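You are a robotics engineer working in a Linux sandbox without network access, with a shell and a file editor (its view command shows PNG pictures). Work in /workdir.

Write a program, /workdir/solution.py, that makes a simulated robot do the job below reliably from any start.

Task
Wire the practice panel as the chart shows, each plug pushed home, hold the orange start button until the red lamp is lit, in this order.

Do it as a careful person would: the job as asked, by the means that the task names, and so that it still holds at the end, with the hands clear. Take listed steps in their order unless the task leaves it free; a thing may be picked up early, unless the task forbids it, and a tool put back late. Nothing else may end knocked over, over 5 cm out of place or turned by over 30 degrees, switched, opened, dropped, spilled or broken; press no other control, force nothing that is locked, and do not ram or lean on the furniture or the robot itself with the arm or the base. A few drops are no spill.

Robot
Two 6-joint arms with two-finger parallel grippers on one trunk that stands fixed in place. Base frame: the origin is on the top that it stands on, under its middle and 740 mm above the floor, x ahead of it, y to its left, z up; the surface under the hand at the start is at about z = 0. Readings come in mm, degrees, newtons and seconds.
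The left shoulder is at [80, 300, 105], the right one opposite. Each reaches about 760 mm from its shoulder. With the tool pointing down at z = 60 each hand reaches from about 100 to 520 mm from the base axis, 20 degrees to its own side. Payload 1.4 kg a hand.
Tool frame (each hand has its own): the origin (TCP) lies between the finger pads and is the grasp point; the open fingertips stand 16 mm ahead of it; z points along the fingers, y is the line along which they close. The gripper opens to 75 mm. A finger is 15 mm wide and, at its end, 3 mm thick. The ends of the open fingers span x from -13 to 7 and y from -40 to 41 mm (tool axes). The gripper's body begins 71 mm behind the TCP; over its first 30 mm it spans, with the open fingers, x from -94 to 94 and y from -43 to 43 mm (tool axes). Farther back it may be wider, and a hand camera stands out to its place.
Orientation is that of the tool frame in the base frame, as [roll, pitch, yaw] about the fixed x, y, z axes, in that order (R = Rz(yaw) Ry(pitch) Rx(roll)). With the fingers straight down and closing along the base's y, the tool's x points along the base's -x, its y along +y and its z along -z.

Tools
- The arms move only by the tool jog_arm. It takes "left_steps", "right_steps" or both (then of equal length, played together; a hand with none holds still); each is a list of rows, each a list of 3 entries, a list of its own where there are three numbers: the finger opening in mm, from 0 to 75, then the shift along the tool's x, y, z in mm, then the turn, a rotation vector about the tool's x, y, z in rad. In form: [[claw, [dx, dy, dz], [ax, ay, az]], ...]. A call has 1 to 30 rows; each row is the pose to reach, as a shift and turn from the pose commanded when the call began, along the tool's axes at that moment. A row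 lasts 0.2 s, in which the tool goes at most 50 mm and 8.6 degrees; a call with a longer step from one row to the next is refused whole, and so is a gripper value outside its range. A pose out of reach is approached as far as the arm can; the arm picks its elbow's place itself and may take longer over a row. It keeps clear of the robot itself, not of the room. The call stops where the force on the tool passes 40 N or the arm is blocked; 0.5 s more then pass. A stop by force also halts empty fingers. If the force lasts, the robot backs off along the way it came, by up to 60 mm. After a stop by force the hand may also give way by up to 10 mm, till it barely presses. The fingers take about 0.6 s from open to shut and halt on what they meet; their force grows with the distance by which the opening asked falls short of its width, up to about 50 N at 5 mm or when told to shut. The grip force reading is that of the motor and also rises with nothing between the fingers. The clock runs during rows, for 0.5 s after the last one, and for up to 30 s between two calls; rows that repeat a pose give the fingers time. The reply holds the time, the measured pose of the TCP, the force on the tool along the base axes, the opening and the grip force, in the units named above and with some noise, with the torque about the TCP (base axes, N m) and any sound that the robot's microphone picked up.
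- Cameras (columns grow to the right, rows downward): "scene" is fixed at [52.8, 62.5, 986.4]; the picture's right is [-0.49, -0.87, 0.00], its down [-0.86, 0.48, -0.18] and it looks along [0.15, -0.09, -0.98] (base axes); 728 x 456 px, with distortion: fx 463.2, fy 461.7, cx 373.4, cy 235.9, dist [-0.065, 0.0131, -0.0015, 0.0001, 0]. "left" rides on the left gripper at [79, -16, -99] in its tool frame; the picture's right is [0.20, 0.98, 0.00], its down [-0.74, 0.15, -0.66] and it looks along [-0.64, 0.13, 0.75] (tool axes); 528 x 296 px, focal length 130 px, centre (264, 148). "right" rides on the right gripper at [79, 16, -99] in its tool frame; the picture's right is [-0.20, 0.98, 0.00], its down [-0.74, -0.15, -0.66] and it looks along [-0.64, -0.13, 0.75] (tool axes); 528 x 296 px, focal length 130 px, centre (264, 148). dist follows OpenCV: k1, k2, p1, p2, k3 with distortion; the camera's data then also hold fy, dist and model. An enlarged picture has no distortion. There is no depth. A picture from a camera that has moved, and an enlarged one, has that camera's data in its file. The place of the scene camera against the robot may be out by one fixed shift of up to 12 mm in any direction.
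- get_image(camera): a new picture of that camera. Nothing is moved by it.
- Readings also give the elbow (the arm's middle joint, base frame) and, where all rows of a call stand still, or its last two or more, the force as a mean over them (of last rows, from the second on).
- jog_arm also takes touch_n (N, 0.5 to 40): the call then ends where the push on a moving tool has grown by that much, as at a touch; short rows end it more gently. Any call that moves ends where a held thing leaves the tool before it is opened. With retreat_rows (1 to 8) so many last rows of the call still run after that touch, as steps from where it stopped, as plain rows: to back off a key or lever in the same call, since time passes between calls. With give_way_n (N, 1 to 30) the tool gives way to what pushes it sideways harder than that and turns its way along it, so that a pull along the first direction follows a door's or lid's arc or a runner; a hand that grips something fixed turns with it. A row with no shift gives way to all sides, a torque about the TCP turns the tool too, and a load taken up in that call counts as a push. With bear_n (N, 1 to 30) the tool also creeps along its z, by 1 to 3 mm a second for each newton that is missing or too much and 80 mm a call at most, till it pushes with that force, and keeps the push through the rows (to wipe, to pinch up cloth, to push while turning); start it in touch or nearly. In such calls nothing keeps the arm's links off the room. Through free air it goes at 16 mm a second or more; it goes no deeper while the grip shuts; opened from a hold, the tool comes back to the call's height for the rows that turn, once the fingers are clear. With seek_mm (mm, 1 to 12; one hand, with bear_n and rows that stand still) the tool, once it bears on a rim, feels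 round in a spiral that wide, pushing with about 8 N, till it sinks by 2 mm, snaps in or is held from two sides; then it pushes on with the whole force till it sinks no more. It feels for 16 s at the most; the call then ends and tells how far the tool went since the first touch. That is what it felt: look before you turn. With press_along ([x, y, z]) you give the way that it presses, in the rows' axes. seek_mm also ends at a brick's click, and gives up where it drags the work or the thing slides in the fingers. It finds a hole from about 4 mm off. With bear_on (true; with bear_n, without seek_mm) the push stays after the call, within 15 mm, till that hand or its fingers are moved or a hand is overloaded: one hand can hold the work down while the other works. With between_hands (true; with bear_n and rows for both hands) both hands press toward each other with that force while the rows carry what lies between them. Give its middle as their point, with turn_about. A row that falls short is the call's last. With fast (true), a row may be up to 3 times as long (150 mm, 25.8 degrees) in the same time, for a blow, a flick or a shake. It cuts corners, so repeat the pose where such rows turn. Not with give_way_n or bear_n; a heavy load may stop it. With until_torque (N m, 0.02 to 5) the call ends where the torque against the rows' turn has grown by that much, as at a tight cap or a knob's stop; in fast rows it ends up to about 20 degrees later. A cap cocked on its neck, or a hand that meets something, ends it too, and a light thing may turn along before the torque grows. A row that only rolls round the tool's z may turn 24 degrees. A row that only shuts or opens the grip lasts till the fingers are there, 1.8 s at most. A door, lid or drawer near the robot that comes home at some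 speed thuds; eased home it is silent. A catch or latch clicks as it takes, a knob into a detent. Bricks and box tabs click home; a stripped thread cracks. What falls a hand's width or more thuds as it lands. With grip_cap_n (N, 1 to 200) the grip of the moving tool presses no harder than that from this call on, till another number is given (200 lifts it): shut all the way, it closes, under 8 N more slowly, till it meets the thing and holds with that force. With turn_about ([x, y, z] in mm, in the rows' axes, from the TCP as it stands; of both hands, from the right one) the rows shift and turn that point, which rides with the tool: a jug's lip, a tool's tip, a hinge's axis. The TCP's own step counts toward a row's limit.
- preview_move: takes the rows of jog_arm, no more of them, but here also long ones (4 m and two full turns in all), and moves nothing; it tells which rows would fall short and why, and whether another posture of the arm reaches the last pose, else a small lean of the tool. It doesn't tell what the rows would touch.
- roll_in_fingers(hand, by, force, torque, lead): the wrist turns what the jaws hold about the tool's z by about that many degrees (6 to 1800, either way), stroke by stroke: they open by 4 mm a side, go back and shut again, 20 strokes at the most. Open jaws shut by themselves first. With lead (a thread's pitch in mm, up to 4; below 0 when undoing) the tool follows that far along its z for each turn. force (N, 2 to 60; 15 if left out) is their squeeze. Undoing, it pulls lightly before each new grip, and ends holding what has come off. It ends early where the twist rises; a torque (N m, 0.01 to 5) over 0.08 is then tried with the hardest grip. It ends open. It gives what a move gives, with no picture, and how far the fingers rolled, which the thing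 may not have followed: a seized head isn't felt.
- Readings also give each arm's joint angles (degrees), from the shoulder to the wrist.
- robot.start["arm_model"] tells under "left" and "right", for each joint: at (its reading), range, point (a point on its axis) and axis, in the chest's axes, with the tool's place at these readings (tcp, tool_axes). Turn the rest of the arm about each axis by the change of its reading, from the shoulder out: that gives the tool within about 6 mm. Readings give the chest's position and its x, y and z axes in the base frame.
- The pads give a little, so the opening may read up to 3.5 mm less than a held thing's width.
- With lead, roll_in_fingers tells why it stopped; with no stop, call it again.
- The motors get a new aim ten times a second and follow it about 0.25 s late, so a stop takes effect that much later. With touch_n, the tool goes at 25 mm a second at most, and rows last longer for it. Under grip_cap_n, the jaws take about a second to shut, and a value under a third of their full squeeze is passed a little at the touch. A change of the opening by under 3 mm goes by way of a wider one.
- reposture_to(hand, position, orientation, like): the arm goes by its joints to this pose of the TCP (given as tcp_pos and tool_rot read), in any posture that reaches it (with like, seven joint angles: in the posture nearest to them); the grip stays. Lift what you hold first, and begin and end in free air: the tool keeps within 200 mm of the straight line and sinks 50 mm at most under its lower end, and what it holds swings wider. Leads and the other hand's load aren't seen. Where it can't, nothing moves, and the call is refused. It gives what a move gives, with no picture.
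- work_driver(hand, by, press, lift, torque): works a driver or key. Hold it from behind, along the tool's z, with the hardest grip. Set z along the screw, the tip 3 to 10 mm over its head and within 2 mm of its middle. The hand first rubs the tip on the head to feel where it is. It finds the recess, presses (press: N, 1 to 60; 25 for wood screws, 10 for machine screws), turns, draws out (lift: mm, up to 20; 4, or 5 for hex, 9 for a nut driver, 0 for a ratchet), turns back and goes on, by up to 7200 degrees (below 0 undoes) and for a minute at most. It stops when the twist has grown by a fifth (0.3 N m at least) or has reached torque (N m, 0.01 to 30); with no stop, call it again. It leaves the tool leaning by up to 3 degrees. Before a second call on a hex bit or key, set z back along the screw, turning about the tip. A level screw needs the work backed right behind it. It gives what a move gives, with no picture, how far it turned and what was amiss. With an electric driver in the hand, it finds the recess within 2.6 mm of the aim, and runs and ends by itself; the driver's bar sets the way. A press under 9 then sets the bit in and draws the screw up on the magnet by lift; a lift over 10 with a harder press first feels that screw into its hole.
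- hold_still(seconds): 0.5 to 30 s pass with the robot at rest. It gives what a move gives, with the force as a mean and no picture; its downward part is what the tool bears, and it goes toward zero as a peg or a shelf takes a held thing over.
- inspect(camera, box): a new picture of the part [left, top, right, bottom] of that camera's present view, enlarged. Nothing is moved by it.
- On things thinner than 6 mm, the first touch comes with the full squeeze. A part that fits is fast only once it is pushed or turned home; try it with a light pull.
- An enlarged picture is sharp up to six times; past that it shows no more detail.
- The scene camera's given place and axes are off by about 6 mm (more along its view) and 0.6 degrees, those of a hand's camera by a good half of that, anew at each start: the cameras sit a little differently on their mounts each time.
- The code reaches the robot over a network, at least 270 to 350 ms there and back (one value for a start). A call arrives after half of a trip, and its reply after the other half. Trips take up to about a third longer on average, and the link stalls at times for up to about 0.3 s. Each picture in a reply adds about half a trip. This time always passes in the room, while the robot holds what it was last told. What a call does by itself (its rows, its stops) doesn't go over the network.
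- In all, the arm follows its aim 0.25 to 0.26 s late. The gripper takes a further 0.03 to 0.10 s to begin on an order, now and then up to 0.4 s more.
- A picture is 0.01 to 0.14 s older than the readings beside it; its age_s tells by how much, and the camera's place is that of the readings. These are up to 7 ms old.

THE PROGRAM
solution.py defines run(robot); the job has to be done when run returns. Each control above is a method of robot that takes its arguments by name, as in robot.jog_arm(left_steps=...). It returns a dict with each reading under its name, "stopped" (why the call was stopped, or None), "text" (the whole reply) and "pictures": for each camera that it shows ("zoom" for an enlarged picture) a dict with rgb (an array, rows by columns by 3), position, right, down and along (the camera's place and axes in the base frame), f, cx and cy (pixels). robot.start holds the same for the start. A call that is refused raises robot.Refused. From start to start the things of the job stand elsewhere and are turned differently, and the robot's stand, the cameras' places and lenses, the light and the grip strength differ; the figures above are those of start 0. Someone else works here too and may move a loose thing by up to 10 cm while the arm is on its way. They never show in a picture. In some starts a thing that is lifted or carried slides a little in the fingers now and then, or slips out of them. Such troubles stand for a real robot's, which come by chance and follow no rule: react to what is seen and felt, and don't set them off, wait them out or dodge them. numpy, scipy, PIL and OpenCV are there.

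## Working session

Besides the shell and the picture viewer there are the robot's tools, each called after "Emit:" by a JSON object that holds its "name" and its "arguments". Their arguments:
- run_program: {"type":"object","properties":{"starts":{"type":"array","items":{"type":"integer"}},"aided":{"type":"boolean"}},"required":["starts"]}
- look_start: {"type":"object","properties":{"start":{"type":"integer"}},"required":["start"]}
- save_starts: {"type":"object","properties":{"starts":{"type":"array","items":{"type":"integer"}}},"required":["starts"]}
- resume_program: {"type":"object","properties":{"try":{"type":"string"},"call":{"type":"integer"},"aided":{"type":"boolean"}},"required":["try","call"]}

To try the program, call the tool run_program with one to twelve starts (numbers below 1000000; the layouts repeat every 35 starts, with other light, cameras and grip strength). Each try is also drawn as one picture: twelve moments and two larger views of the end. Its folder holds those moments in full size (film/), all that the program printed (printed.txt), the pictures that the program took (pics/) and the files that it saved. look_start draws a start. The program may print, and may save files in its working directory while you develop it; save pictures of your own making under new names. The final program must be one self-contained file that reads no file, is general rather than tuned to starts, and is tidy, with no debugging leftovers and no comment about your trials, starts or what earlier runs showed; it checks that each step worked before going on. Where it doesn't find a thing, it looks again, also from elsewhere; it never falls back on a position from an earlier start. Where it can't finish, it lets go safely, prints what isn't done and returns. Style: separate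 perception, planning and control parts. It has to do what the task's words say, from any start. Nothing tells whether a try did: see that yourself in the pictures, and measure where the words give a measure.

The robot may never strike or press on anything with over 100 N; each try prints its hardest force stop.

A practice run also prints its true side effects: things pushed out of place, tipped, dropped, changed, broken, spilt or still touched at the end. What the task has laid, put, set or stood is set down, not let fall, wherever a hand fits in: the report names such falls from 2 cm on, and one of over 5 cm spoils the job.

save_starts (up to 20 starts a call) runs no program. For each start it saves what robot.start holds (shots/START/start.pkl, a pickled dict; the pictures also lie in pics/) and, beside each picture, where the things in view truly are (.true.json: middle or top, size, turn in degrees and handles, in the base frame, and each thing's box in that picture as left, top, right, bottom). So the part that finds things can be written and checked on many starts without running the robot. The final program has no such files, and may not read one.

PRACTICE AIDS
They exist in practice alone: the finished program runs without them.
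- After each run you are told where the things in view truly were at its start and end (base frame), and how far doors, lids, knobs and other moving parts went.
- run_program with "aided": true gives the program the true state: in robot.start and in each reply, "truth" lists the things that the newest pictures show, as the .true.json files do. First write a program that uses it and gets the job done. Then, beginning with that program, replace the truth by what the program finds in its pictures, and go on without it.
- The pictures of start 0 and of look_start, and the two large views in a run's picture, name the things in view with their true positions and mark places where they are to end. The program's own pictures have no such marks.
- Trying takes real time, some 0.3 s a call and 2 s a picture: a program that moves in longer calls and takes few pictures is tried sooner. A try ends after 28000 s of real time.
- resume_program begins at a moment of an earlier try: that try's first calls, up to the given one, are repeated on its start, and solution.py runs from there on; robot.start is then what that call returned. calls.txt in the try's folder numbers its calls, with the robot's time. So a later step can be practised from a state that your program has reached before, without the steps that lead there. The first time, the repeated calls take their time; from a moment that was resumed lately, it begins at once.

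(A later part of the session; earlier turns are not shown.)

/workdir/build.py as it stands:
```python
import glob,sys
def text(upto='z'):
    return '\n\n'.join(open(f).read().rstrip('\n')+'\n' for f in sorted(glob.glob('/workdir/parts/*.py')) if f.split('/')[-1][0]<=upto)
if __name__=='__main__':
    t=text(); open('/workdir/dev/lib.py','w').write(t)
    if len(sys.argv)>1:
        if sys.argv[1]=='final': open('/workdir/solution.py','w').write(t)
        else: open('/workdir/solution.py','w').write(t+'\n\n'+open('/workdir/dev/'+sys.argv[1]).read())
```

```bash
cd /workdir && cat parts/f_planning.py
```

```text
# ======================================================================================================
# Planning
# ======================================================================================================

BEST_GRIP_ANGLE, GRIP_ANGLES = 30.0, (10.0, 43.0)
PICK_OPENING, RELEASE_OPENING, WIDE_OPEN = 27.0, 20.0, 74.0
PIVOT_HEIGHT, PIVOT_SWING, WRIST_GIVE = 65.0, 54.0, 5.0
LEASH, EASY_FORCE, SNAP_FORCE = 255.0, 12.0, 20.0

# Ways to straddle a plug: the opening, how askew and how far off its middle the plug may lie, the least free room, the cost.
STRADDLES = [(PICK_OPENING, 20, 0, 0, 0), (38, 40, 0, 0, 0.5), (19, 11, 0, 0, 4.5), (19, 11, 2.5, 0, 5.5),
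             (19, 11, -2.5, 0, 5.5), (19, 11, 4.5, -2, 7), (19, 11, -4.5, -2, 7)]


def hand_balls(opening, camera_y):
    """Balls (x, y, z, radius) that cover a hand with some room for error, in the tool's frame."""
    finger = [(5, 14, 2), (-2, 14, 2), (3.5, 5, 3.5), (-9, 5, 3.5), (2, -8, 5.5), (-20, -7, 5.5), (-27, -15, 7), (0, -24, 8),
              (-35, -24, 8), (-44, -34, 10), (-2, -44, 11), (-28, -44, 11), (-53, -44, 11), (-67, -53, 12), (-82, -62, 14)]
    return np.array([(x, side * (opening / 2 + 0.8 * r), z, r) for x, z, r in finger for side in (-1, 1)]
                    + [(x, y, -77, 18) for x in (-6, -44, -82) for y in (-30, 0, 30)]
                    + [(-44, 0, z, 38) for z in (-110, -140, -170)]
                    + [(20, 0, -122, 16), (55, camera_y / 2, -118, 16), (88, camera_y, -109, 26)])


def plug_balls(held):
    along = np.array([(16, 2.5), (8, 2.5), (-4, 6.5), (-17, 6.5), (-30, 6.5)])
    return np.c_[apply(held, along[:, :1] * UP), along[:, 1]]


def tilted(camera_side, tilt):
    """Tool rotations with the fingers down and the camera toward a level direction, sunk by a tilt."""
    angle = np.radians(tilt)[..., None]
    return frame(-np.cos(angle) * UP - np.sin(angle) * camera_side, np.cross(camera_side, UP), np.zeros(3))[..., :3, :3]


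def shortfall(value, wanted):
    return np.maximum(1 - value / wanted, 0) ** 2


@dataclass
class Choice:
    """A planned tool pose, what it costs, and the direction and the finger opening that belong to it."""
    cost: float
    tool: np.ndarray
    way: np.ndarray = None
    opening: float = None


def is_shallow(grasp):
    """A hand that leans sideways, or squeezes in beside something, holds a plug only by the fingers' ends."""
    return abs(grasp.tool[2, 1]) > 0.2 or grasp.opening < PICK_OPENING


@dataclass
class Room:
    """What the hands have to keep clear of."""
    pole: np.ndarray
    chart: np.ndarray = None
    seated: dict = field(default_factory=dict)

    def plug_distance(self, points):
        return reduce(np.minimum, [segment_distance(points, top_of(socket), top_of(socket) + 65 * UP) - PLUG_RADIUS
                                   for socket in self.seated], np.full(points.shape[:-1], 999.0))

    def sight_room(self, eyes, target):
        """How far the lines of sight to a target pass from the seated plugs."""
        return self.plug_distance(target + np.linspace(0, 1, 25)[:, None] * (eyes - target)[:, None]).min(1)

    @staticmethod
    def hides(eyes, target):
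        """Whether the panel is in the lines of sight to a target."""
        points = target + np.linspace(0.05, 1, 25)[:, None] * (eyes - target)[..., None, :]
        return box_distance(points, *FIXED_BOXES[0]).min(-1) < 3

    def solid_distance(self, points):
        """How far points are from the panel and the plugs in it."""
        return np.minimum(box_distance(points, *FIXED_BOXES[0]), self.plug_distance(points))

    def distance(self, points):
        x, _, z = np.moveaxis(points, -1, 0)
        from_pole = length(points[..., :2] - self.pole[:2])
        distances = [z, BACK_WALL - x, from_pole - 26, np.maximum(from_pole - 52, z - 40), self.plug_distance(points)]
        distances += [box_distance(points, *box) for box in FIXED_BOXES]
        if self.chart is None:
            distances.append(box_distance(points, *CHART_ZONE))
        else:
            local = apply(inv(self.chart), points)
            behind = box_distance(local, CHART_SIZE * [0, -0.5, 0], CHART_SIZE * [1, 0.5, 1])
            distances.append(np.maximum(local @ CHART_NORMAL, behind) - 10)
        return reduce(np.minimum, distances)


class Planner:
    """Chooses poses and routes for one arm while the other stands still. It shuns postures that have failed."""

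    def __init__(self, room, arm, other):
        self.room, self.arm, self.other, self.shunned = room, arm, other, []

    def shun(self, tool):
        self.shunned.append(self.arm.model.solve(tool)[0])

    def own_room(self, q, balls):
        """The least free room between a hand and its own arm or the camera pole, for a stack of joint angles."""
        model = self.arm.model
        hand, joints = apply(model.tool(q), balls[:, :3]), model.skeleton(q)
        upper_arm = joints[:, :1] + np.linspace(0, 0.8, 6)[:, None] * (joints[:, 1:2] - joints[:, :1])
        distances = [length(hand[:, :, None] - upper_arm[:, None]).min(2) - 42, length(hand[..., :2] - self.room.pole[:2]) - 26,
                     segment_distance(hand, model.foot, model.foot + 90 * UP) - 50]
        return (reduce(np.minimum, distances) - balls[:, 3]).min(1)

    def other_distance(self, points):
        other = self.other
        chain = [other.model.foot, *other.model.skeleton(other.q)]
        rods = [*zip(chain, chain[1:], (55, 50, 45, 45, 42)), (chain[4], other.tool[:3, 3], 65), (chain[4], other.camera[:3, 3], 40)]
        return reduce(np.minimum, [segment_distance(points, a, b) - radius for a, b, radius in rods])

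    def clearance(self, q, opening, held=None):
        """The least free room around the arm for a stack of joint angles."""
        model = self.arm.model
        balls = hand_balls(opening, model.seat[1, 3])
        balls = balls if held is None else np.r_[balls, plug_balls(held)]
        joints = model.skeleton(q)
        links = [joints[:, k] + share * (joints[:, k + 1] - joints[:, k]) for k in (0, 1) for share in (0.25, 0.5, 0.75, 1)]
        points = np.concatenate([apply(model.tool(q), balls[:, :3]), np.stack(links, 1), joints[:, 3:]], 1)
        distances = np.minimum(self.room.distance(points), self.other_distance(points)) - np.r_[balls[:, 3], [45] * 8, 42, 42]
        return np.minimum(distances.min(1), self.own_room(q, balls))

    @staticmethod
    def slack(tools, anchor):
        """How much farther the hand can take a lead from its fixed end."""
        return np.full(tools.shape[:-2], LEASH) - (0 if anchor is None else length(tools[..., :3, 3] - anchor))

    def rate(self, stages, opening, least=0.0, wanted=12.0, held=None, anchor=None):
        """What it costs to go through each row of tool poses (stage, option, 4, 4); infinite where it cannot."""
        stages = np.asarray(stages)
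        q, margin = self.arm.model.solve(stages)
        margin = margin.min(0)
        costs, able = np.full(len(margin), np.inf), np.flatnonzero(margin > 1.5)
        if len(able):
            q = q[:, able]
            clear = np.min([self.clearance(stage, opening, held) for stage in q], 0)
            clear = np.minimum(clear, self.slack(stages[:, able], anchor).min(0))
            twist = ((q[0, :, 4] - 90) / 60) ** 2 + (q[0, :, 5] / 150) ** 2
            twist += sum(9 * shortfall(length(q - failed).min(0), 50) for failed in self.shunned)
            costs[able] = np.where(clear < least, np.inf, twist + 4 * shortfall(margin[able], 10) + 4 * shortfall(clear, wanted))
        return costs

    @staticmethod
    def ranked(costs, tools, ways=None, opening=None):
        return [Choice(costs[i], tools[i], None if ways is None else ways[i], opening)
                for i in np.argsort(costs) if np.isfinite(costs[i])]

    def rests(self):
        """Folded poses off to the arm's own side, where it is out of the way and out of the picture."""
        model = self.arm.model
        ahead, outward = bearing(model.base[:3, 0]), np.sign(model.kinematics.foot[1])
        swing, reach = grid(np.r_[-30:91:15.0], [230.0, 270.0])
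        way = heading(ahead + outward * swing)
        tools = pose(tilted(-way, np.full(len(way), 35.0)), model.foot + reach[:, None] * way + 200 * UP)
        return self.ranked(self.rate([tools], WIDE_OPEN, 5, 60) + ((swing - 55) / 50) ** 2 + reach / 200, tools)

    def outlooks(self, target, stand_off, clearance, tilts=(10, 25, 40, 55), slants=(0,)):
        """Poses from which the camera has a target in free view: ahead of the fingers, or by a slant between them."""
        azimuth, tilt, roll, distance, slant = grid(np.r_[0:360:20.0], tilts, [-30.0, 0, 30], stand_off, slants)
        R = tilted(heading(azimuth), tilt) @ turn(UP, roll)
        tools = pose(R, target - distance[:, None] * (R @ turn([0, 1, 0], -slant))[:, :, 2])
        hidden = shortfall(self.room.sight_room(apply(tools, self.arm.model.seat[:3, 3]), target), 12)
        return self.ranked(self.rate([tools], WIDE_OPEN, clearance, clearance + 30) + (tilt / 90) ** 2 + 2 * hidden, tools)

    def lookouts(self, target):
        """Outlooks from which the plug in the other hand is seen from the side."""
        choices = self.outlooks(target, [130.0, 170.0, 220.0, 280.0, 350.0], 20, (0, 12, 24, 36, 48), (0, 25, 50))
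        for choice in choices:
            sight = apply(choice.tool, self.arm.model.seat[:3, 3]) - target
            sideways, steepness = abs(unit(sight) @ self.other.tool[:3, 1]), dip(-sight)
            hidden = self.room.sight_room(np.array([target + sight]), target + 20 * UP)[0] < 4
            choice.cost += 8 * shortfall(sideways, 0.85) + 20 * (sideways < 0.35) + 3 * hidden + length(sight) / 150
            choice.cost += ((steepness - 35) / 14) ** 4
        return sorted((choice for choice in choices if choice.cost < 20), key=lambda choice: choice.cost)

    def unlike(self, choices, count):
        """The best choice and others that differ most from it and from each other in their joint angles."""
        q = self.arm.model.solve(np.array([choice.tool for choice in choices]).reshape(-1, 4, 4))[0]
        costs, taken = np.array([choice.cost for choice in choices]), [0][:len(choices)]
        while 0 < len(taken) < min(count, len(choices)):
            taken.append(int((length(q[:, None] - q[taken]).min(1) - 12 * costs).argmax()))
        return [choices[i] for i in taken]

    def grasps(self, plug, others=()):
        """Ways to take a loose plug by its body, best first. Each way is the direction to come in from."""
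        model, axis, choices = self.arm.model, plug[:3, 2], []
        azimuth, tip, lean = grid(np.r_[0:360:9.0], np.r_[-24:25:8.0], np.r_[-24:25:8.0])
        turns = tilted(heading(bearing(axis) + azimuth), -tip) @ turn([1, 0, 0], lean)
        across, skew, along = np.moveaxis(axis @ turns, 1, 0)
        skew, to_turn = np.degrees(np.arcsin(skew.clip(-1, 1))), np.abs(np.degrees(np.arctan2(across, along)) - BEST_GRIP_ANGLE)
        plain = np.minimum(to_turn / 15 + 3 * (to_turn > PIVOT_SWING + 6), 8 + np.abs(along))
        plain += (lean / 9) ** 2 + (skew / 16) ** 2
        for opening, most_skew, aside, least, extra in STRADDLES:
            fair = (np.abs(skew) < most_skew) & (plain + extra < (choices[0].cost + 2 if choices else np.inf))
            R, balls = turns[fair], hand_balls(opening, model.seat[1, 3])[8:]
            if not len(R):
                continue
            tools = placed(R, PINCH + [0, aside, 0], apply(plug, [0, 0, -HOLD_BACK]))
            ways = unit(UP - R[:, 2:, 1] * R[:, :, 1] - 0.5 * R[:, :, 2])
            costs = plain[fair] + extra + self.rate([shifted(tools, rise * ways) for rise in (8, 45)], opening, least, 5)
            sunk = (self.room.solid_distance(apply(shifted(tools, -2 * UP), balls[:, :3])) - balls[:, 3]).min(1)
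            costs += np.where(sunk < least - 2, np.inf, 3 * shortfall(sunk, 8))
            costs += 6 * shortfall(self.own_room(model.solve(tools)[0], balls), 30)
            costs += 2 * self.room.hides(apply(tools, model.seat[:3, 3]) + 24 * ways, apply(plug, PLUG_MIDDLE))
            tips = apply(tools, [[1, side * (opening / 2 + 1.5), FINGER_TIP] for side in (-1, 1)])
            for other in others:
                costs += 12 * shortfall(segment_distance(tips, *apply(other, PLUG_ENDS)).min(1) - PLUG_RADIUS, 9)
            choices = sorted(choices + self.ranked(costs, tools, ways, opening), key=lambda choice: choice.cost)
        return choices

    def pivots(self, held, here, toward, far_end=None, anchor=None):
        """Poses in which a wall of the panel has turned a held plug upright. Each way leads back from that wall.

        To spare the wrist, the hand may come at the wall askew."""
        angle = grip_angle(held)
        turned = np.clip(BEST_GRIP_ANGLE - WRIST_GIVE * np.sign(angle - BEST_GRIP_ANGLE) - angle, -PIVOT_SWING, PIVOT_SWING)
        walls, outs = square_outline(PIVOT_HEIGHT * UP, PANEL_HALF, 11)
        site, askew, extra = grid(np.arange(len(walls)), np.r_[-30:31:6.0], [0.0, 10.0])
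        sites, ways = walls[site] + PLUG_RADIUS * outs[site], heading(bearing(outs[site]) + askew)
        tools = placed(tilted(np.sign(turned) * ways, angle + turned - np.sign(turned) * extra), PINCH, sites)
        start = self.pivot_start(held, tools, ways)
        costs = self.rate([tools, start, shifted(start, 45 * UP)], 2 * PLUG_RADIUS, 0, 6, anchor=anchor)
        costs += self.rate([start], 2 * PLUG_RADIUS, 0, 6, held) / 2 + 1.5 * (extra > 0) + (askew / 18) ** 2
        costs += 0 if far_end is None else np.maximum(length(sites - far_end) - 150, 0) / 25
        return self.ranked(costs + length(sites - here) / 60 + length(sites - toward) / 150, tools, ways)

    @staticmethod
    def pivot_start(held, tool, way):
        """The pose from which the pin sets out toward the wall, low enough to ride up it."""
        tip = apply(tool @ held, PIN_TIP)
        beyond = ((apply(tool, PINCH) - tip) * way).sum(-1) - PLUG_RADIUS
        return shifted(tool, (beyond[..., None] + 12) * way - np.clip(tip[..., 2:] - 24, 0, 16) * UP)

    def insertions(self, held, socket, anchor=None):
        """Tool poses with the held plug home in a socket. The camera sees the socket, and the arm has room to push."""
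        model = self.arm.model
        tools = seated_plug(socket) @ pose(turn(UP, np.r_[0:360:10.0]), np.zeros(3)) @ inv(held)
        stages = [tools, shifted(tools, (PIN_LENGTH + 4) * UP), shifted(tools, 70 * UP)]
        costs = self.rate(stages, RELEASE_OPENING, 0, 14, anchor=anchor)
        aims = model.aim_to_press(model.solve(tools)[0], held[:3, 3], SNAP_FORCE + 2)
        costs += 3 * shortfall(self.own_room(aims, hand_balls(0, model.seat[1, 3])) + 15, 25).clip(0, 3)
        costs += 3 * shortfall(model.kinematics.margin(aims) + 2, 6).clip(0, 3)
        free = self.room.sight_room(apply(stages[1], model.seat[:3, 3]), top_of(socket))
        return self.ranked(costs + np.where(free < 4, np.inf, 4 * shortfall(free, 22)), tools)

    def stir(self, held):
        """Joint angles that lead the held pin round its place and back, a little lower and as wide as there is room."""
        here = self.arm.tool
        offsets = np.r_[0:21:4.0][:, None, None] * heading(np.r_[0:391:30.0]) - 1.5 * UP
        q, margin = self.arm.model.solve(shifted(here, offsets))
        clear = self.clearance(q.reshape(-1, 6), 2 * PLUG_RADIUS, held).reshape(margin.shape)
        widest = np.cumprod((clear[1:] > min(clear[0, 0], 0) - 1) & (margin[1:] > 1), 0).sum(0)
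        return [*q[widest, np.arange(len(widest))], self.arm.q]

    def drags(self, held, anchor=None):
        """Poses to which the hand can slide a plug that it holds on the table. Each way is its pin's direction."""
        start = shifted(self.arm.tool, 6 * UP)
        azimuth, distance, twist = grid(np.r_[0:360:20.0], [35.0, 60.0], [-30.0, 0, 30])
        stages = [placed(turn(UP, share * twist) @ start[:3, :3], PINCH,
                         apply(start, PINCH) + share * distance[:, None] * heading(azimuth)) for share in (0.25, 0.6, 1)]
        plugs = stages[-1] @ held
        free = self.room.solid_distance(apply(plugs, PLUG_ENDS)).min(1)
        costs = self.rate(stages, 2 * PLUG_RADIUS, -4, 3, held, anchor) + 10 * shortfall(free, 50) + (twist / 40) ** 2
        return self.ranked(costs, stages[-1], heading(bearing(plugs[:, :3, 2])))

    def berths(self, held, near, others, anchor=None):
        """Poses that lay a held plug on the open table, as flat as the hand can. Each way is its pin's direction."""
        sites = np.concatenate([square_outline(np.zeros(3), PANEL_HALF + apart, 7)[0] for apart in (70, 120)])
        site, azimuth = grid(np.arange(len(sites)), np.r_[0:360:30.0])
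        side = np.sign(grip_angle(held))
        R = tilted(heading(azimuth), np.full(len(site), np.clip(grip_angle(held) - 90 * side, -24, 24)))
        tools, balls = placed(R, PINCH, sites[site]), np.r_[plug_balls(held), hand_balls(0, 0)[:4]]
        tools = shifted(tools, -(apply(tools[0], balls[:, :3])[:, 2] - balls[:, 3]).min() * UP)
        costs = self.rate([shifted(tools, rise * UP) for rise in (8, 60)], RELEASE_OPENING, 0, 6, anchor=anchor)
        costs += sum(8 * shortfall(length(sites[site] - other[:3, 3]), 70) for other in others)
        return self.ranked(costs + length(sites[site] - near) / 80, tools, side * heading(azimuth))

    def handiest(self, berths, held):
        """The berth of a held plug from which this arm can take it best."""
        def cost(berth):
            grasps = self.grasps(frame(berth.way, UP, np.r_[(berth.tool @ held)[:2, 3], PLUG_RADIUS]))
            return berth.cost + (grasps[0].cost if grasps else 50)
        return min(berths[:60:2], key=cost)

    def presses(self, button, lamp):
        """Poses with the shut fingertips on a button and a lamp in the camera's view."""
        azimuth, tilt = grid(np.r_[0:360:15.0], [0.0, 10, 20, 30])
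        tools = placed(tilted(heading(azimuth), tilt), SHUT_TIPS, button)
        costs = self.rate([shifted(tools, rise * UP) for rise in (6, 35, 70)], 0, 0, 5)
        crowd = self.room.plug_distance(apply(tools, hand_balls(0, 0)[:, :3])).min(1)
        eyes = apply(tools, self.arm.model.seat[:3, 3])
        hidden = shortfall(self.room.sight_room(eyes, lamp), 20) + shortfall(angle_between(lamp - eyes, button - eyes), 12)
        return self.ranked(costs + ((tilt - 15) / 20) ** 2 + 4 * shortfall(crowd, 50) + 4 * hidden, tools)

    def route(self, goal, opening, held=None, anchor=None):
        """Joint angles to pass on the way to a goal, keeping clear of everything; None if there is no way."""
        model, ends = self.arm.model, np.array([self.arm.q, goal])
        lifted = [model.solve(shifted(model.tool(ends), rise * UP))[0] for rise in (30, 70, 130)]
        raised = [ends + [0, -back, fold, -fold / 2, 0, 0] for back, fold in ((10, 0), (20, 8), (35, 25), (45, 15))]
        aside = [model.solve(shifted(model.tool(ends), 70 * way + 30 * UP))[0] for way in heading(np.r_[0:360:60.0])]
        for passes, leeway in ((lifted + raised, 2), (lifted + raised + aside, 7)):
            nodes = np.r_[ends, np.clip(np.concatenate(passes), *(model.kinematics.limits + [3, -3]).T)]
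            order = self.cheapest_way(nodes, leeway, opening, held, anchor)
            if order:
                return nodes[order]

    def cheapest_way(self, nodes, leeway, opening, held, anchor):
        """The nodes to pass from the first to the second. No room on the way is by a leeway tighter than at the ends."""
        pairs = np.array(np.triu_indices(len(nodes), 1))
        shares = (1 - np.cos(np.linspace(0, np.pi, 17)))[:, None] / 2
        paths = nodes[pairs[0], None] + shares * (nodes[pairs[1]] - nodes[pairs[0]])[:, None]
        tools = self.arm.model.tool(paths)
        steps = length(np.diff(tools[..., :3, 3], axis=1)) + 1.5 * length(np.diff(paths, axis=1))
        clear, slack = self.clearance(paths.reshape(-1, 6), opening, held).reshape(len(paths), -1), self.slack(tools, anchor)
        over_panel = np.maximum(1 - box_distance(tools[..., :2, 3], -PANEL_HALF, PANEL_HALF) / 60, 0).clip(0, 1)
        toll = 1 + 25 * shortfall(np.minimum(clear, slack), 30) + 8 * shortfall(tools[..., 2, 3], 110 + 90 * over_panel)
        costs = 30 + (steps * (toll[:, 1:] + toll[:, :-1]) / 2).sum(1)
        allowed = np.all([room.min(1) > min(0, room[0, 0], room[0, -1]) - leeway for room in (clear, slack)], 0)
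        graph = np.zeros((len(nodes), len(nodes)))
        graph[tuple(pairs[:, allowed])] = costs[allowed]
        totals, before = dijkstra(graph, directed=False, indices=0, return_predecessors=True)
        if not np.isfinite(totals[1]):
            return []
        order = [1]
        while before[order[0]] != 0:
            order.insert(0, before[order[0]])
        return order
```

```bash
cd /workdir && cat parts/g_control.py parts/b_models.py
```

```text
# ======================================================================================================
# Control
# ======================================================================================================

MET, SHORT = 'met something', 'fell short'


class Setback(Exception):
    """A step did not work."""


class Rig:
    """Passes calls on to the robot, and keeps its latest readings and the sounds it has heard."""

    def __init__(self, robot):
        self.robot, self.start, self.readings, self.sounds = robot, robot.start, dict(robot.start), []

    def call(self, control, **arguments):
        try:
            reply = getattr(self.robot, control)(**arguments)
        except self.robot.Refused as refusal:
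            raise Setback(f'{control} was refused: {refusal}')
        self.readings.update(reply)
        self.sounds += [line for line in reply['text'].splitlines() if line.startswith('heard')]
        return reply

    def heard(self, sound, since):
        return any(sound in line for line in self.sounds[since:])

    def picture(self, camera, whole=None, points=None):
        """A new picture, enlarged to the given points as far as the whole view has them."""
        if points is None:
            return self.call('get_image', camera=camera)['pictures'][camera]
        pixels = np.clip(whole.project(points), 0, whole.size)
        size = whole.size * np.clip((np.ptp(pixels, axis=0) / whole.size).max(), 1 / 6, 0.98)
        corner = np.clip((pixels.min(0) + pixels.max(0) - size) / 2, 0, whole.size - size)
        box = [int(round(value)) for value in (*corner, *(corner + size))]
        return self.call('inspect', camera=camera, box=box)['pictures']['zoom']


def interpolate(places, known, rows):
    return np.stack([np.interp(places, known, column) for column in rows.T], 1)


def eased(effort):
    """Rising shares of a move, a row each, that start and end gently and do at most one unit of effort."""
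    for count in range(2, 999):
        speeds = np.minimum(1, np.minimum(np.arange(1, count + 1) / 2.5, np.arange(count, 0, -1) ** 1.5 / 6))
        if speeds.sum() >= effort:
            return np.cumsum(speeds) / speeds.sum()


class Arm:
    """One arm. It moves in joint space, with the motors' aim ahead of the joints by their friction (in degrees)."""

    FRICTION = np.array([0.2, 0.5, 0.42, 0.42, 0.35, 0.3])
    ROW_MM, ROW_DEGREES, ROWS = 36.0, 7.0, 30

    def __init__(self, rig, name, robot_pose):
        self.rig, self.name = rig, name
        self.first_picture = rig.start['pictures'][name]
        self.kinematics = Kinematics(rig.start['arm_model'][name], np.array(rig.start['chest position']))
        self.model = ArmModel(self.kinematics, robot_pose, inv(self.read_tool(rig.start)) @ camera_pose(self.first_picture))
        self.lead, self.opening = np.zeros(6), float(np.clip(self.gap, 0, 75))

    def read_tool(self, readings):
        angles, position = (readings[f'{self.name}_{key}'] for key in ('tool_rot', 'tcp_pos'))
        return pose(Rotation.from_euler('xyz', angles, degrees=True).as_matrix(), position)

    @property
    def q(self):
        return self.kinematics.solve(self.read_tool(self.rig.readings))[0]

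    @property
    def unloaded(self):
        """The joint angles that the arm would go to if it pressed on nothing."""
        return self.q + self.lead - self.lead.clip(-self.FRICTION, self.FRICTION)

    @property
    def tool(self):
        return self.model.tool(self.q)

    @property
    def camera(self):
        return self.tool @ self.model.seat

    @property
    def gap(self):
        return self.rig.readings[f'{self.name}_finger_gap']

    def look(self, points=None):
        picture = self.rig.picture(self.name, View(self.first_picture, self.camera, (0, 0)), points)
        return View(picture, self.camera, self.model.doubt)

    def look_at_hand(self, points):
        """A view of points of the tool's frame, posed in that frame."""
        return View(self.rig.picture(self.name, View(self.first_picture, self.model.seat, (0, 0)), points), self.model.seat, (0, 0))

    def steps(self, changes):
        return {f'{self.name}_steps': [[self.opening, change[:3, 3].tolist(), np.radians(rotvec(change[:3, :3])).tolist()]
                                       for change in changes]}

    def can_follow(self, waypoints):
        """Whether the robot itself expects to get through some joint angles."""
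        corners = np.r_[[self.q], waypoints]
        done = np.r_[0, np.cumsum(length(np.diff(corners, axis=0)) + 10)]
        tools = self.kinematics.forward(interpolate(np.linspace(0, done[-1], self.ROWS), done, corners))
        return 'fall short' not in self.rig.call('preview_move', **self.steps(inv(tools[0]) @ tools[1:]))['text']

    def set_fingers(self, opening, **options):
        self.opening = float(opening)
        self.rig.call('jog_arm', **self.steps([IDENTITY] * 3), **options)

    def move(self, waypoints, pace=1.0, pressing=False):
        """Go through joint angles. Gives what hindered the arm, if anything did."""
        corners = np.r_[[self.unloaded], np.clip(waypoints, *(self.kinematics.limits + [0.6, -0.6]).T)]
        path = np.concatenate([np.linspace(a, b, 2 + int(np.abs(b - a).max()))[1:] for a, b in zip(corners, corners[1:])])
        leads, turned_at = [self.lead.clip(-self.FRICTION, self.FRICTION)], corners[0]
        for q in path:
            going = np.abs(q - turned_at) > 0.04
            leads.append(np.where(going, np.sign(q - turned_at), leads[-1] / self.FRICTION).clip(-1, 1) * self.FRICTION)
            turned_at = np.where(going, q, turned_at)
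        aims = np.r_[corners[:1], path] + leads
        tools = self.kinematics.forward(aims)
        changes = change_between(tools[:-1], tools[1:])
        efforts = np.maximum(length(changes[:, :3]) / self.ROW_DEGREES, length(changes[:, 3:]) / self.ROW_MM) / pace
        done = np.r_[0, np.cumsum(efforts + 1e-9)]
        hindrance, aim = self.play(interpolate(np.r_[0, eased(done[-1]), 1] * done[-1], done, aims))
        self.lead = aim - self.q
        if not pressing:
            slid = (np.abs(self.q - corners[0]) > 0.12) & (np.abs(leads[-1]) >= self.FRICTION) & (hindrance is None)
            self.lead = np.where(slid, leads[-1], self.lead.clip(-self.FRICTION, self.FRICTION))
        return hindrance

    def play(self, aims):
        """Give the motors one aim after another. Gives what hindered that, and the aim that they are left with."""
        rows = self.kinematics.forward(aims)
        for first in range(1, len(rows), self.ROWS):
            reply = self.rig.call('jog_arm', **self.steps(inv(rows[first - 1]) @ rows[first:first + self.ROWS]))
            short = re.search(r'as far as the arm can: row (\d+)', reply['text'])
            if reply['stopped']:
                return MET, self.q
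            if short:
                return SHORT, aims[first + int(short[1]) - 2:][:2].mean(0)
        return None, aims[-1]

    def glide(self, goal, pace=0.4, pressing=False):
        """Move the tool along a straight line. Gives what hindered it."""
        start = self.model.tool(self.unloaded)
        change = change_between(start, goal)
        shares = np.linspace(0, 1, 2 + int(length(change) / 8))[1:]
        q, margin = self.model.solve(np.array([nudged(start, share * change) for share in shares]))
        if margin[-1] < -2.5:
            raise Setback(f'the {self.name} arm cannot reach its goal')
        return self.move(q, pace, pressing)

    def settle(self, goal, point, tolerance):
        """Glide until a point of the tool is where the goal pose has it."""
        for _ in range(3):
            hindrance = self.glide(goal)
            miss = length(apply(self.tool, point) - apply(goal, point))
            if hindrance == MET or miss < tolerance:
                break
        if hindrance == MET or hindrance and miss > tolerance + 2:
            raise Setback(f'the {self.name} hand {hindrance}')

    def bear(self, goal, point, force, pace=0.12):
        """Go to a pose close by, with the aim so far beyond it that a point of the tool presses down with a force."""
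        return self.move([self.model.aim_to_press(self.model.solve(goal)[0], point, force)], pace, pressing=True)
# ======================================================================================================
# Models of the things and the robot
# ======================================================================================================

PANEL_HALF, PANEL_TOP = np.array([85.0, 150.0]), 52.0
SOCKET_TOP, SOCKET_RADIUS, BUTTON_TRAVEL = 54.5, 7.5, 4.0
SOCKETS = {'+24 V': (12, 122), '0 V': (-48, 122), 'FUSE 1': (12, 76), 'FUSE 2': (-48, 76),
           'JOG 13': (-8, 27), 'JOG 14': (-52, 27), 'START 13': (-8, -25), 'START 14': (-52, -25),
           'RUN X1': (-8, -75), 'RUN X2': (-52, -75), 'READY X1': (-8, -122), 'READY X2': (-52, -122)}
# name: x, y, radius, foot, top, colour
FITTINGS = {'FUSE': (48, 76, 8, 52, 62, 'dark'), 'JOG': (48, 27, 13.5, 58, 66, 'orange'),
            'START': (48, -25, 13.5, 58, 66, 'orange'), 'RUN': (48, -75, 14.2, 52, 62, 'red'),
            'READY': (48, -122, 14.2, 52, 62, 'green'), 'SUPPLY': (48, 122, 17, 52, 52, 'cyan')}
ROUND_PARTS = {name: (x, y, SOCKET_RADIUS, PANEL_TOP, SOCKET_TOP, {'+24 V': 'red', '0 V': 'blue'}.get(name, 'dark'))
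               for name, (x, y) in SOCKETS.items()} | FITTINGS
LEAD_COLOURS, LEAD_LENGTH = ('red', 'yellow', 'green', 'blue'), 350.0

# The chart leans on a stand and shows the panel enlarged. Its origin is the middle of its lower edge.
CHART_SCALE, CHART_MIDDLE, CHART_SIZE = 1.26, 156.0, np.array([195.0, 420.0, 268.0])
CHART_SLOPE = np.array([np.cos(np.radians(61.5)), 0, np.sin(np.radians(61.5))])
CHART_NORMAL = np.cross([0, 1, 0], -CHART_SLOPE)

# Boxes (low corner, high corner): the panel, its sockets, its buttons, and the neighbouring work place.
FIXED_BOXES = [([-85, -150, 0], [85, 150, PANEL_TOP]), ([-60, -130, 0], [20, 130, SOCKET_TOP]),
               ([34, -137, 0], [62, 85, 66]), ([215, 450, 0], [500, 950, 330])]
WORK_ZONE = ([-345, -560], [290, 560])
CHART_ZONE, BACK_WALL = ([150, -340, 0], [450, 340, 280]), 405.0

# A plug's origin is where the pin leaves the body; z runs along the pin and y stands on a flat of the body.
PIN_LENGTH, BODY_LENGTH, PLUG_RADIUS, BOOT_END = 18.0, 34.0, 6.0, 42.0
PIN_TIP, PLUG_MIDDLE = np.array([0, 0, PIN_LENGTH]), np.array([0, 0, -15.0])
PLUG_ENDS = np.array([-BOOT_END * UP, PIN_TIP])

# Where a plug picked off the table lies between the pads (tool frame), and how far behind its origin.
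PINCH, HOLD_BACK, FINGER_TIP = np.array([-1.0, 0, 10.5]), 23.0, 16.0
FINGER_MARK, SHUT_TIPS = np.array([4.2, 1.5, 15.3]), np.array([2.0, 0, FINGER_TIP])
HELD_GAPS = (9.5, 14.0)


def top_of(name):
    x, y, _, _, top, _ = ROUND_PARTS[name]
    return np.array([x, y, top], float)


def on_chart(x, y):
    return (CHART_MIDDLE + CHART_SCALE * x) * CHART_SLOPE + [0, CHART_SCALE * y, 0]


def seated_plug(socket):
    return frame(-UP, [0, 1, 0], top_of(socket))


def held_plug(angle, hold_back=HOLD_BACK, sunk=0.0):
    """A plug in the tool's frame, turned by an angle from the fingers toward the camera and sunk away from it."""
    R = turn([0, 1, 0], np.float64(angle))
    return pose(R, PINCH + np.asarray(hold_back)[..., None] * R[..., 2] - np.asarray(sunk)[..., None] * R[..., 0])


def grip_angle(held):
    return np.degrees(np.arctan2(held[0, 2], held[2, 2]))


def grip_place(held):
    """The hold_back and sunk of a held plug."""
    sunk, _, along = apply(inv(held), PINCH)
    return -along, sunk


def lathe(profile, sides):
    """Corners of a many-sided solid of revolution from (z, radius across the flats) pairs."""
    ring = heading((np.arange(sides) + 0.5) * 360 / sides) / np.cos(np.pi / sides)
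    return np.concatenate([radius * ring + z * UP for z, radius in profile])


PLUG_PARTS = {'body': lathe([(0, 6), (-31, 6), (-BODY_LENGTH, 4.7)], 8),
              'boot': lathe([(-BODY_LENGTH, 3.7), (-BOOT_END, 2.5)], 12),
              'pin': lathe([(0, 2), (15.5, 2), (PIN_LENGTH, 0.8)], 12)}


class Kinematics:
    """Closed-form kinematics of one arm in the robot's frame, from the robot's description of its joints.

    The joints are swing, shoulder, elbow, wrist pitch, wrist yaw and roll."""

    USED = [0, 1, 3, 4, 5, 6]

    def __init__(self, description, chest):
        self.at, self.limits, points, axes = (np.array(description[key], float)[self.USED]
                                              for key in ('at', 'range', 'point', 'axis'))
        self.points, self.axes = points + chest, unit(axes)
        self.home = pose(nearest_rotation(description['tool_axes']), np.array(description['tcp']) + chest)
        self.foot = self.points[0] * [1, 1, 0]
        wrist = self.points[5] + self.axes[5] * ((self.points[4] - self.points[5]) @ self.axes[5])
        self.wrist_in_tool = apply(inv(self.home), wrist)
        chain = (np.array([*self.points[1:4], wrist]) - self.foot) @ np.array([heading(bearing(wrist - self.foot)), UP]).T
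        self.shoulder = chain[0]
        self.nose = wrist + 72 * unit(np.cross(wrist - self.points[3], np.cross(UP, wrist - self.foot)))
        self.upper, self.fore, self.neck = length(np.diff(chain, axis=0))
        self.signs = np.sign([self.axes[0, 2], 1, 1, 1, self.axes[4] @ -self.home[:3, 0], self.axes[5] @ self.home[:3, 2]])
        self.zero = np.zeros(6)
        self.zero = self.at - self.solve(self.home)[0]

    def links(self, q):
        """How the joint angles (..., 6) move each link from where the description has it."""
        T, moves = IDENTITY, []
        for point, axis, change in zip(self.points, self.axes, np.moveaxis(q - self.at, -1, 0)):
            T = T @ placed(turn(axis, change), point, point)
            moves.append(T)
        return moves

    def forward(self, q):
        return self.links(q)[-1] @ self.home

    def skeleton(self, q):
        """The shoulder, the elbow, the forearm's end, the wrist, and the wrist's motor that stands out ahead of it."""
        moves = self.links(q)
        return np.stack([apply(moves[0], self.points[1]), apply(moves[1], self.points[2]), apply(moves[2], self.points[3]),
                         apply(moves[5] @ self.home, self.wrist_in_tool), apply(moves[3], self.nose)], -2)

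    def solve(self, T):
        """Joint angles for tool poses (..., 4, 4), and how far they keep from the arm's limits."""
        wrist = apply(T, self.wrist_in_tool) - self.foot
        ahead = heading(bearing(wrist))
        x, y, z = (T[..., :3, k] for k in range(3))
        x_left, y_left, z_left = ((axis * np.cross(UP, ahead)).sum(-1) for axis in (x, y, z))
        pitch = np.arctan2((z * ahead).sum(-1), z[..., 2]) % (2 * np.pi)
        out = length(wrist[..., :2]) - self.neck * np.sin(pitch) - self.shoulder[0]
        up = wrist[..., 2] - self.neck * np.cos(pitch) - self.shoulder[1]
        span = np.hypot(out, up)

        def corner(a, b, c):
            return np.arccos(np.clip((a * a + b * b - c * c) / (2 * a * b), -1, 1))
        shoulder = np.arctan2(out, up) - corner(self.upper, span, self.fore)
        elbow = np.pi - corner(self.upper, self.fore, span)
        angles = [np.radians(bearing(wrist)), shoulder, elbow, pitch - shoulder - elbow,
                  np.arcsin(np.clip(z_left, -1, 1)), np.arctan2(x_left, y_left)]
        q = np.degrees(np.stack(angles, -1)) * self.signs + self.zero
        return q, np.minimum(self.margin(q), self.upper + self.fore - 3 - span)

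    def margin(self, q):
        return np.minimum(q - self.limits[:, 0], self.limits[:, 1] - q).min(-1)


class ArmModel:
    """Where a hand and its camera truly are for given joint readings.

    It learns the joints' offsets and the foot's pose from sightings of the panel. What is left over at the
    latest sighting is kept as a fix for the moves close by. The joints' stiffness is in N mm to the degree."""

    STIFFNESS = np.radians([80, 80, 80, 10, 10, 10]) * 1000
    SPREAD = np.r_[3, 3, 3, 3, 3, 3, 1, 1, 1, 15, 15, 3]
    SCATTER = np.r_[0.4, 0.4, 0.4, 1.5, 1.5, 1.5]

    def __init__(self, kinematics, robot_pose, seat):
        self.kinematics, self.seat = kinematics, seat
        self.drawn_foot = robot_pose @ pose(np.eye(3), kinematics.foot)
        self.errors, self.fix, self.sightings = np.zeros(12), IDENTITY, []

    @property
    def base(self):
        return self.fix @ nudged(self.drawn_foot, self.errors[6:]) @ pose(np.eye(3), -self.kinematics.foot)

    @property
    def foot(self):
        return apply(self.base, self.kinematics.foot)

    @property
    def doubt(self):
        """By how many degrees and millimetres the camera's pose may be out."""
        return [(4.0, 20.0), (1.9, 10.0), (1.4, 7.0), (1.0, 5.0)][min(len(self.sightings), 3)]

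    def tool(self, q):
        return self.base @ self.kinematics.forward(q + self.errors[:6])

    def skeleton(self, q):
        return apply(self.base, self.kinematics.skeleton(q + self.errors[:6]))

    def solve(self, T):
        true, margin = self.kinematics.solve(inv(self.base) @ T)
        q = true - self.errors[:6]
        return q, np.minimum(margin + 2, self.kinematics.margin(q))

    def aim_to_press(self, q, point, force):
        """The aim of the motors with which a point of the tool presses down with a force at these joint angles."""
        sinks = apply(self.tool(q[..., None, :]), point)[..., 2] - apply(self.tool(q[..., None, :] + np.eye(6)), point)[..., 2]
        return q + force * np.degrees(sinks) / self.STIFFNESS

    def learn(self, q, camera):
        self.sightings = [(p, c) for p, c in self.sightings if np.abs(p - q).max() > 8] + [(q, camera)]
        joints, cameras = map(np.array, zip(*self.sightings))
        self.fix, tools = IDENTITY, cameras @ inv(self.seat)

        def misfit(errors):
            self.errors = errors
            return np.r_[(change_between(self.tool(joints), tools) / self.SCATTER).ravel(), errors / self.SPREAD]
        self.errors = least_squares(misfit, self.errors, loss='soft_l1', f_scale=2, x_scale=self.SPREAD, max_nfev=12).x
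        self.fix = tools[-1] @ inv(self.tool(q))
```

```bash
cd /workdir && cat dev/lg.sh; dev/lg.sh runs/026_start9 100 290 | cut -c1-220 | head -80
```

```text
#!/bin/bash
# lg.sh RUN [from to] : compact log
f=/workdir/runs/$1/log.txt
if [ -z "$2" ]; then grep -v -E "press:|socket off|  lying|  grip|  held|no panel pivot|snap|pivoted|CAL|  rise|watch True" $f | sed 's/ true \[\[.*->/ ->/; s/ True \[\[.*//' | awk '{k=($3=="!")?"!":$0; if(k=="!"&&p=="!"){c++} else {if(c)print "     (+"c" more !)"; c=0; print}; p=k}' | cut -c1-170
else awk -v a=$2 -v b=$3 '{n=substr($1,2)+0} n>=a&&n<=b' $f | awk '{k=($3=="!")?"!":$0; if(k=="!"&&p=="!"){c++} else {if(c)print "     (+"c" more !)"; c=0; print}; p=k}' | cut -c1-190; fiawk: fatal: cannot open file `/workdir/runs/runs/026_start9/log.txt' for reading: No such file or directory
```

```bash
cd /workdir && python build.py && cd dev && cat mock.py | head -150; (time timeout 550 python mock.py 22 26 2>&1 | tail -60)
```

```text
from u2 import *
import lib,traceback
WIRING={'red':['+24 V','FUSE 1'],'yellow':['FUSE 2','START 13'],'green':['RUN X1','START 14'],'blue':['RUN X2','0 V']}
class Robot:
    class Refused(Exception): pass
    def __init__(s,n):
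        s.start=pickle.load(open('/workdir/shots/%d/start.pkl'%n,'rb')); s.r={k:v for k,v in s.start.items() if k.startswith(('left_','right_'))}; s.calls=0; s.rows=0
        s.plugs={c:true_plugs(n,c) for c in LEAD_COLOURS}; s.snap=False
    def jog_arm(s,left_steps=None,right_steps=None,**k):
        name,rows=('left',left_steps) if left_steps else ('right',right_steps); s.calls+=1; s.rows+=len(rows)+3
        assert 1<=len(rows)<=30
        prev=IDENTITY
        for o,d,a in rows:
            T=pose(from_rotvec(np.degrees(a)),d); c=change_between(prev,T); prev=T
            assert length(c[3:])<=50 and length(c[:3])<=8.6,c
        T0=pose(Rotation.from_euler('xyz',s.r[name+'_tool_rot'],degrees=True).as_matrix(),s.r[name+'_tcp_pos']); T=T0@prev
        s.r[name+'_tcp_pos']=T[:3,3].tolist(); s.r[name+'_tool_rot']=Rotation.from_matrix(T[:3,:3]).as_euler('xyz',degrees=True).tolist(); s.r[name+'_finger_gap']=11.2 if o==0 else o
        t='heard: snap' if s.snap else ''; s.snap=False
        return dict(s.r,stopped=None,text=t)
    def preview_move(s,**k): return dict(text='every row is in reach')
    def hold_still(s,seconds): return dict(s.r,stopped=None,text='')
    def get_image(s,camera): return dict(text='',pictures={camera:s.start['pictures'][camera]})
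    def inspect(s,camera,box): return dict(text='',pictures={'zoom':{k:v for k,v in s.start['pictures'][camera].items() if k!='dist'}})
R=None
def loc(v): v.located=True; return True
lib.locate_on_panel=loc
lib.find_camera_seat=lambda v,g:v.pose
lib.find_lying_plugs=lambda v,c,i,e=None:[Sighting(p,1,1,1) for p in R.plugs[c]]
lib.find_held_plug=lambda v,c,b:Sighting(b,1,1)
lib.find_standing_plug=lambda *a:0.
lib.unlikely_pixels=lambda *a:None
lib.lamp_is_lit=lambda *a:True
lib.Arm.FRICTION=np.full(6,1e-6); 
def bear(a,goal,point,force,pace=0.12): return a.move([a.model.solve(goal)[0]],pace,pressing=True)
lib.Arm.bear=bear
lib.ArmModel.learn=lambda s,q,c:s.sightings.append(0)
def study(job): job.wiring=WIRING; print('  study')
lib.Job.study_chart=study
_grip=Worker.grip
def grip(w,a):
    P=R.plugs[w.colour]
    if P: P.pop(int(np.argmin([length(p[:3,3]-w.arm.tool[:3,3]) for p in P])))
    _grip(w,a); R.log.append('%s%s%.0f'%(w.colour[0].upper(),w.arm.name[0],grip_angle(w.held)))
Worker.grip=grip
_lay=Worker.lay_down
def lay(w,b): h=w.held; _lay(w,b); R.plugs[w.colour].append(frame(b.way,UP,np.r_[(b.tool@h)[:2,3],6])); R.log.append('lay%s'%b.tool[:2,3].round())
Worker.lay_down=lay
_drag=Worker.drag
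def drag(w,t):
    h=w.held; r=_drag(w,t)
    if r: p=w.arm.tool@h; R.plugs[w.colour].append(frame(heading(bearing(p[:3,2])),UP,np.r_[p[:2,3],6]))
    R.log.append('drag%s'%(r and w.arm.tool[:2,3].round())); return r
Worker.drag=drag
_piv=Worker.pivot
def piv(w,t): _piv(w,t); R.log.append('p%.0f@%s'%(grip_angle(w.held),'%d,%d'%tuple(w.arm.tool[:2,3])))
_watch=Worker.watch
def watch(w,s):
    _watch(w,s); e=w.arm.camera[:3,3]-top_of(s); R.log.append('[%s az%.0f %s]'%(s,bearing(w.partner.arm.camera[:3,3]-top_of(s)),'s%.1f d%.0f e%.0f'%(abs(unit(e)@w.partner.arm.tool[:3,1]),length(e),-dip(e)) if w.watching else 'NOWATCH'))
Worker.watch=watch
Worker.pivot=piv
_glide=Arm.glide
def glide(a,goal,pace=.4,**o):
    if pace==0.1:
        f=sys._getframe(1); goal=shifted(f.f_locals['end'],-4*f.f_locals['way'])
    return _glide(a,goal,pace,**o)
Arm.glide=glide
_ph=Worker.push_home
def ph(w,s): R.snap=True; return _ph(w,s)
Worker.push_home=ph
if os.environ.get("HOOKS"): os.chdir("/tmp"); exec(open("/workdir/dev/hooks.py").read(),lib.__dict__)
for n in map(int,sys.argv[1:]):
    R=Robot(n); R.log=[]; t=time.time(); print('start',n)
    try: run(R)
    except Exception: traceback.print_exc()
    print('  ',' '.join(R.log),'| calls',R.calls,'%.0fs sim'%(R.rows*.2),'%.0fs'%(time.time()-t),flush=True)
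start 22
Done: the panel is wired and the red lamp was lit.
   Gr63 p25@-43,-154 [RUN X1 az-168 s0.8 d345 e36] Gl-75 drag[-155. -118.] Gr90 p36@-44,-153 [START 14 az-167 s0.9 d281 e26] Br74 p25@43,-154 [RUN X2 az-178 s0.8 d345 e27] Yr-98 lay[-155.  -63.] Yr66 p25@-72,154 [FUSE 2 az-128 s0.8 d281 e29] Yl82 p28@89,127 [START 13 az98 s0.8 d295 e27] Rl66 p25@-89,127 [+24 V az138 s0.8 d345 e36] Rr66 p25@-72,154 [FUSE 1 az-138 s0.9 d281 e29] Br74 p25@89,-127 [0 V az-178 s0.8 d330 e28] | calls 255 668s sim 37s
start 26
Done: the panel is wired and the red lamp was lit.
   Gr77 drag[ -78. -270.] Gr66 p25@-29,-154 [RUN X1 az-177 s0.8 d330 e28] Gr86 drag[-112. -233.] Gr83 p29@-43,-153 [START 14 az-167 s0.9 d281 e26] Br74 p25@28,-154 [RUN X2 az-177 s0.8 d330 e31] Yr-82 lay[-157.   -1.] Yr66 p25@-72,154 [FUSE 2 az-127 s0.8 d281 e29] Yr-74 lay[-159.  -62.] Yr66 p25@-89,25 [START 13 az-107 s0.7 d330 e31] Rl66 p25@-89,127 [+24 V az138 s0.8 d345 e36] Rl66 p25@-89,127 [FUSE 1 az-162 s0.7 d329 e28] Br66 p25@89,-127 [0 V az-177 s0.9 d345 e26] | calls 285 758s sim 41s
real	1m18.509s
user	1m17.030s
sys	0m1.641s
```

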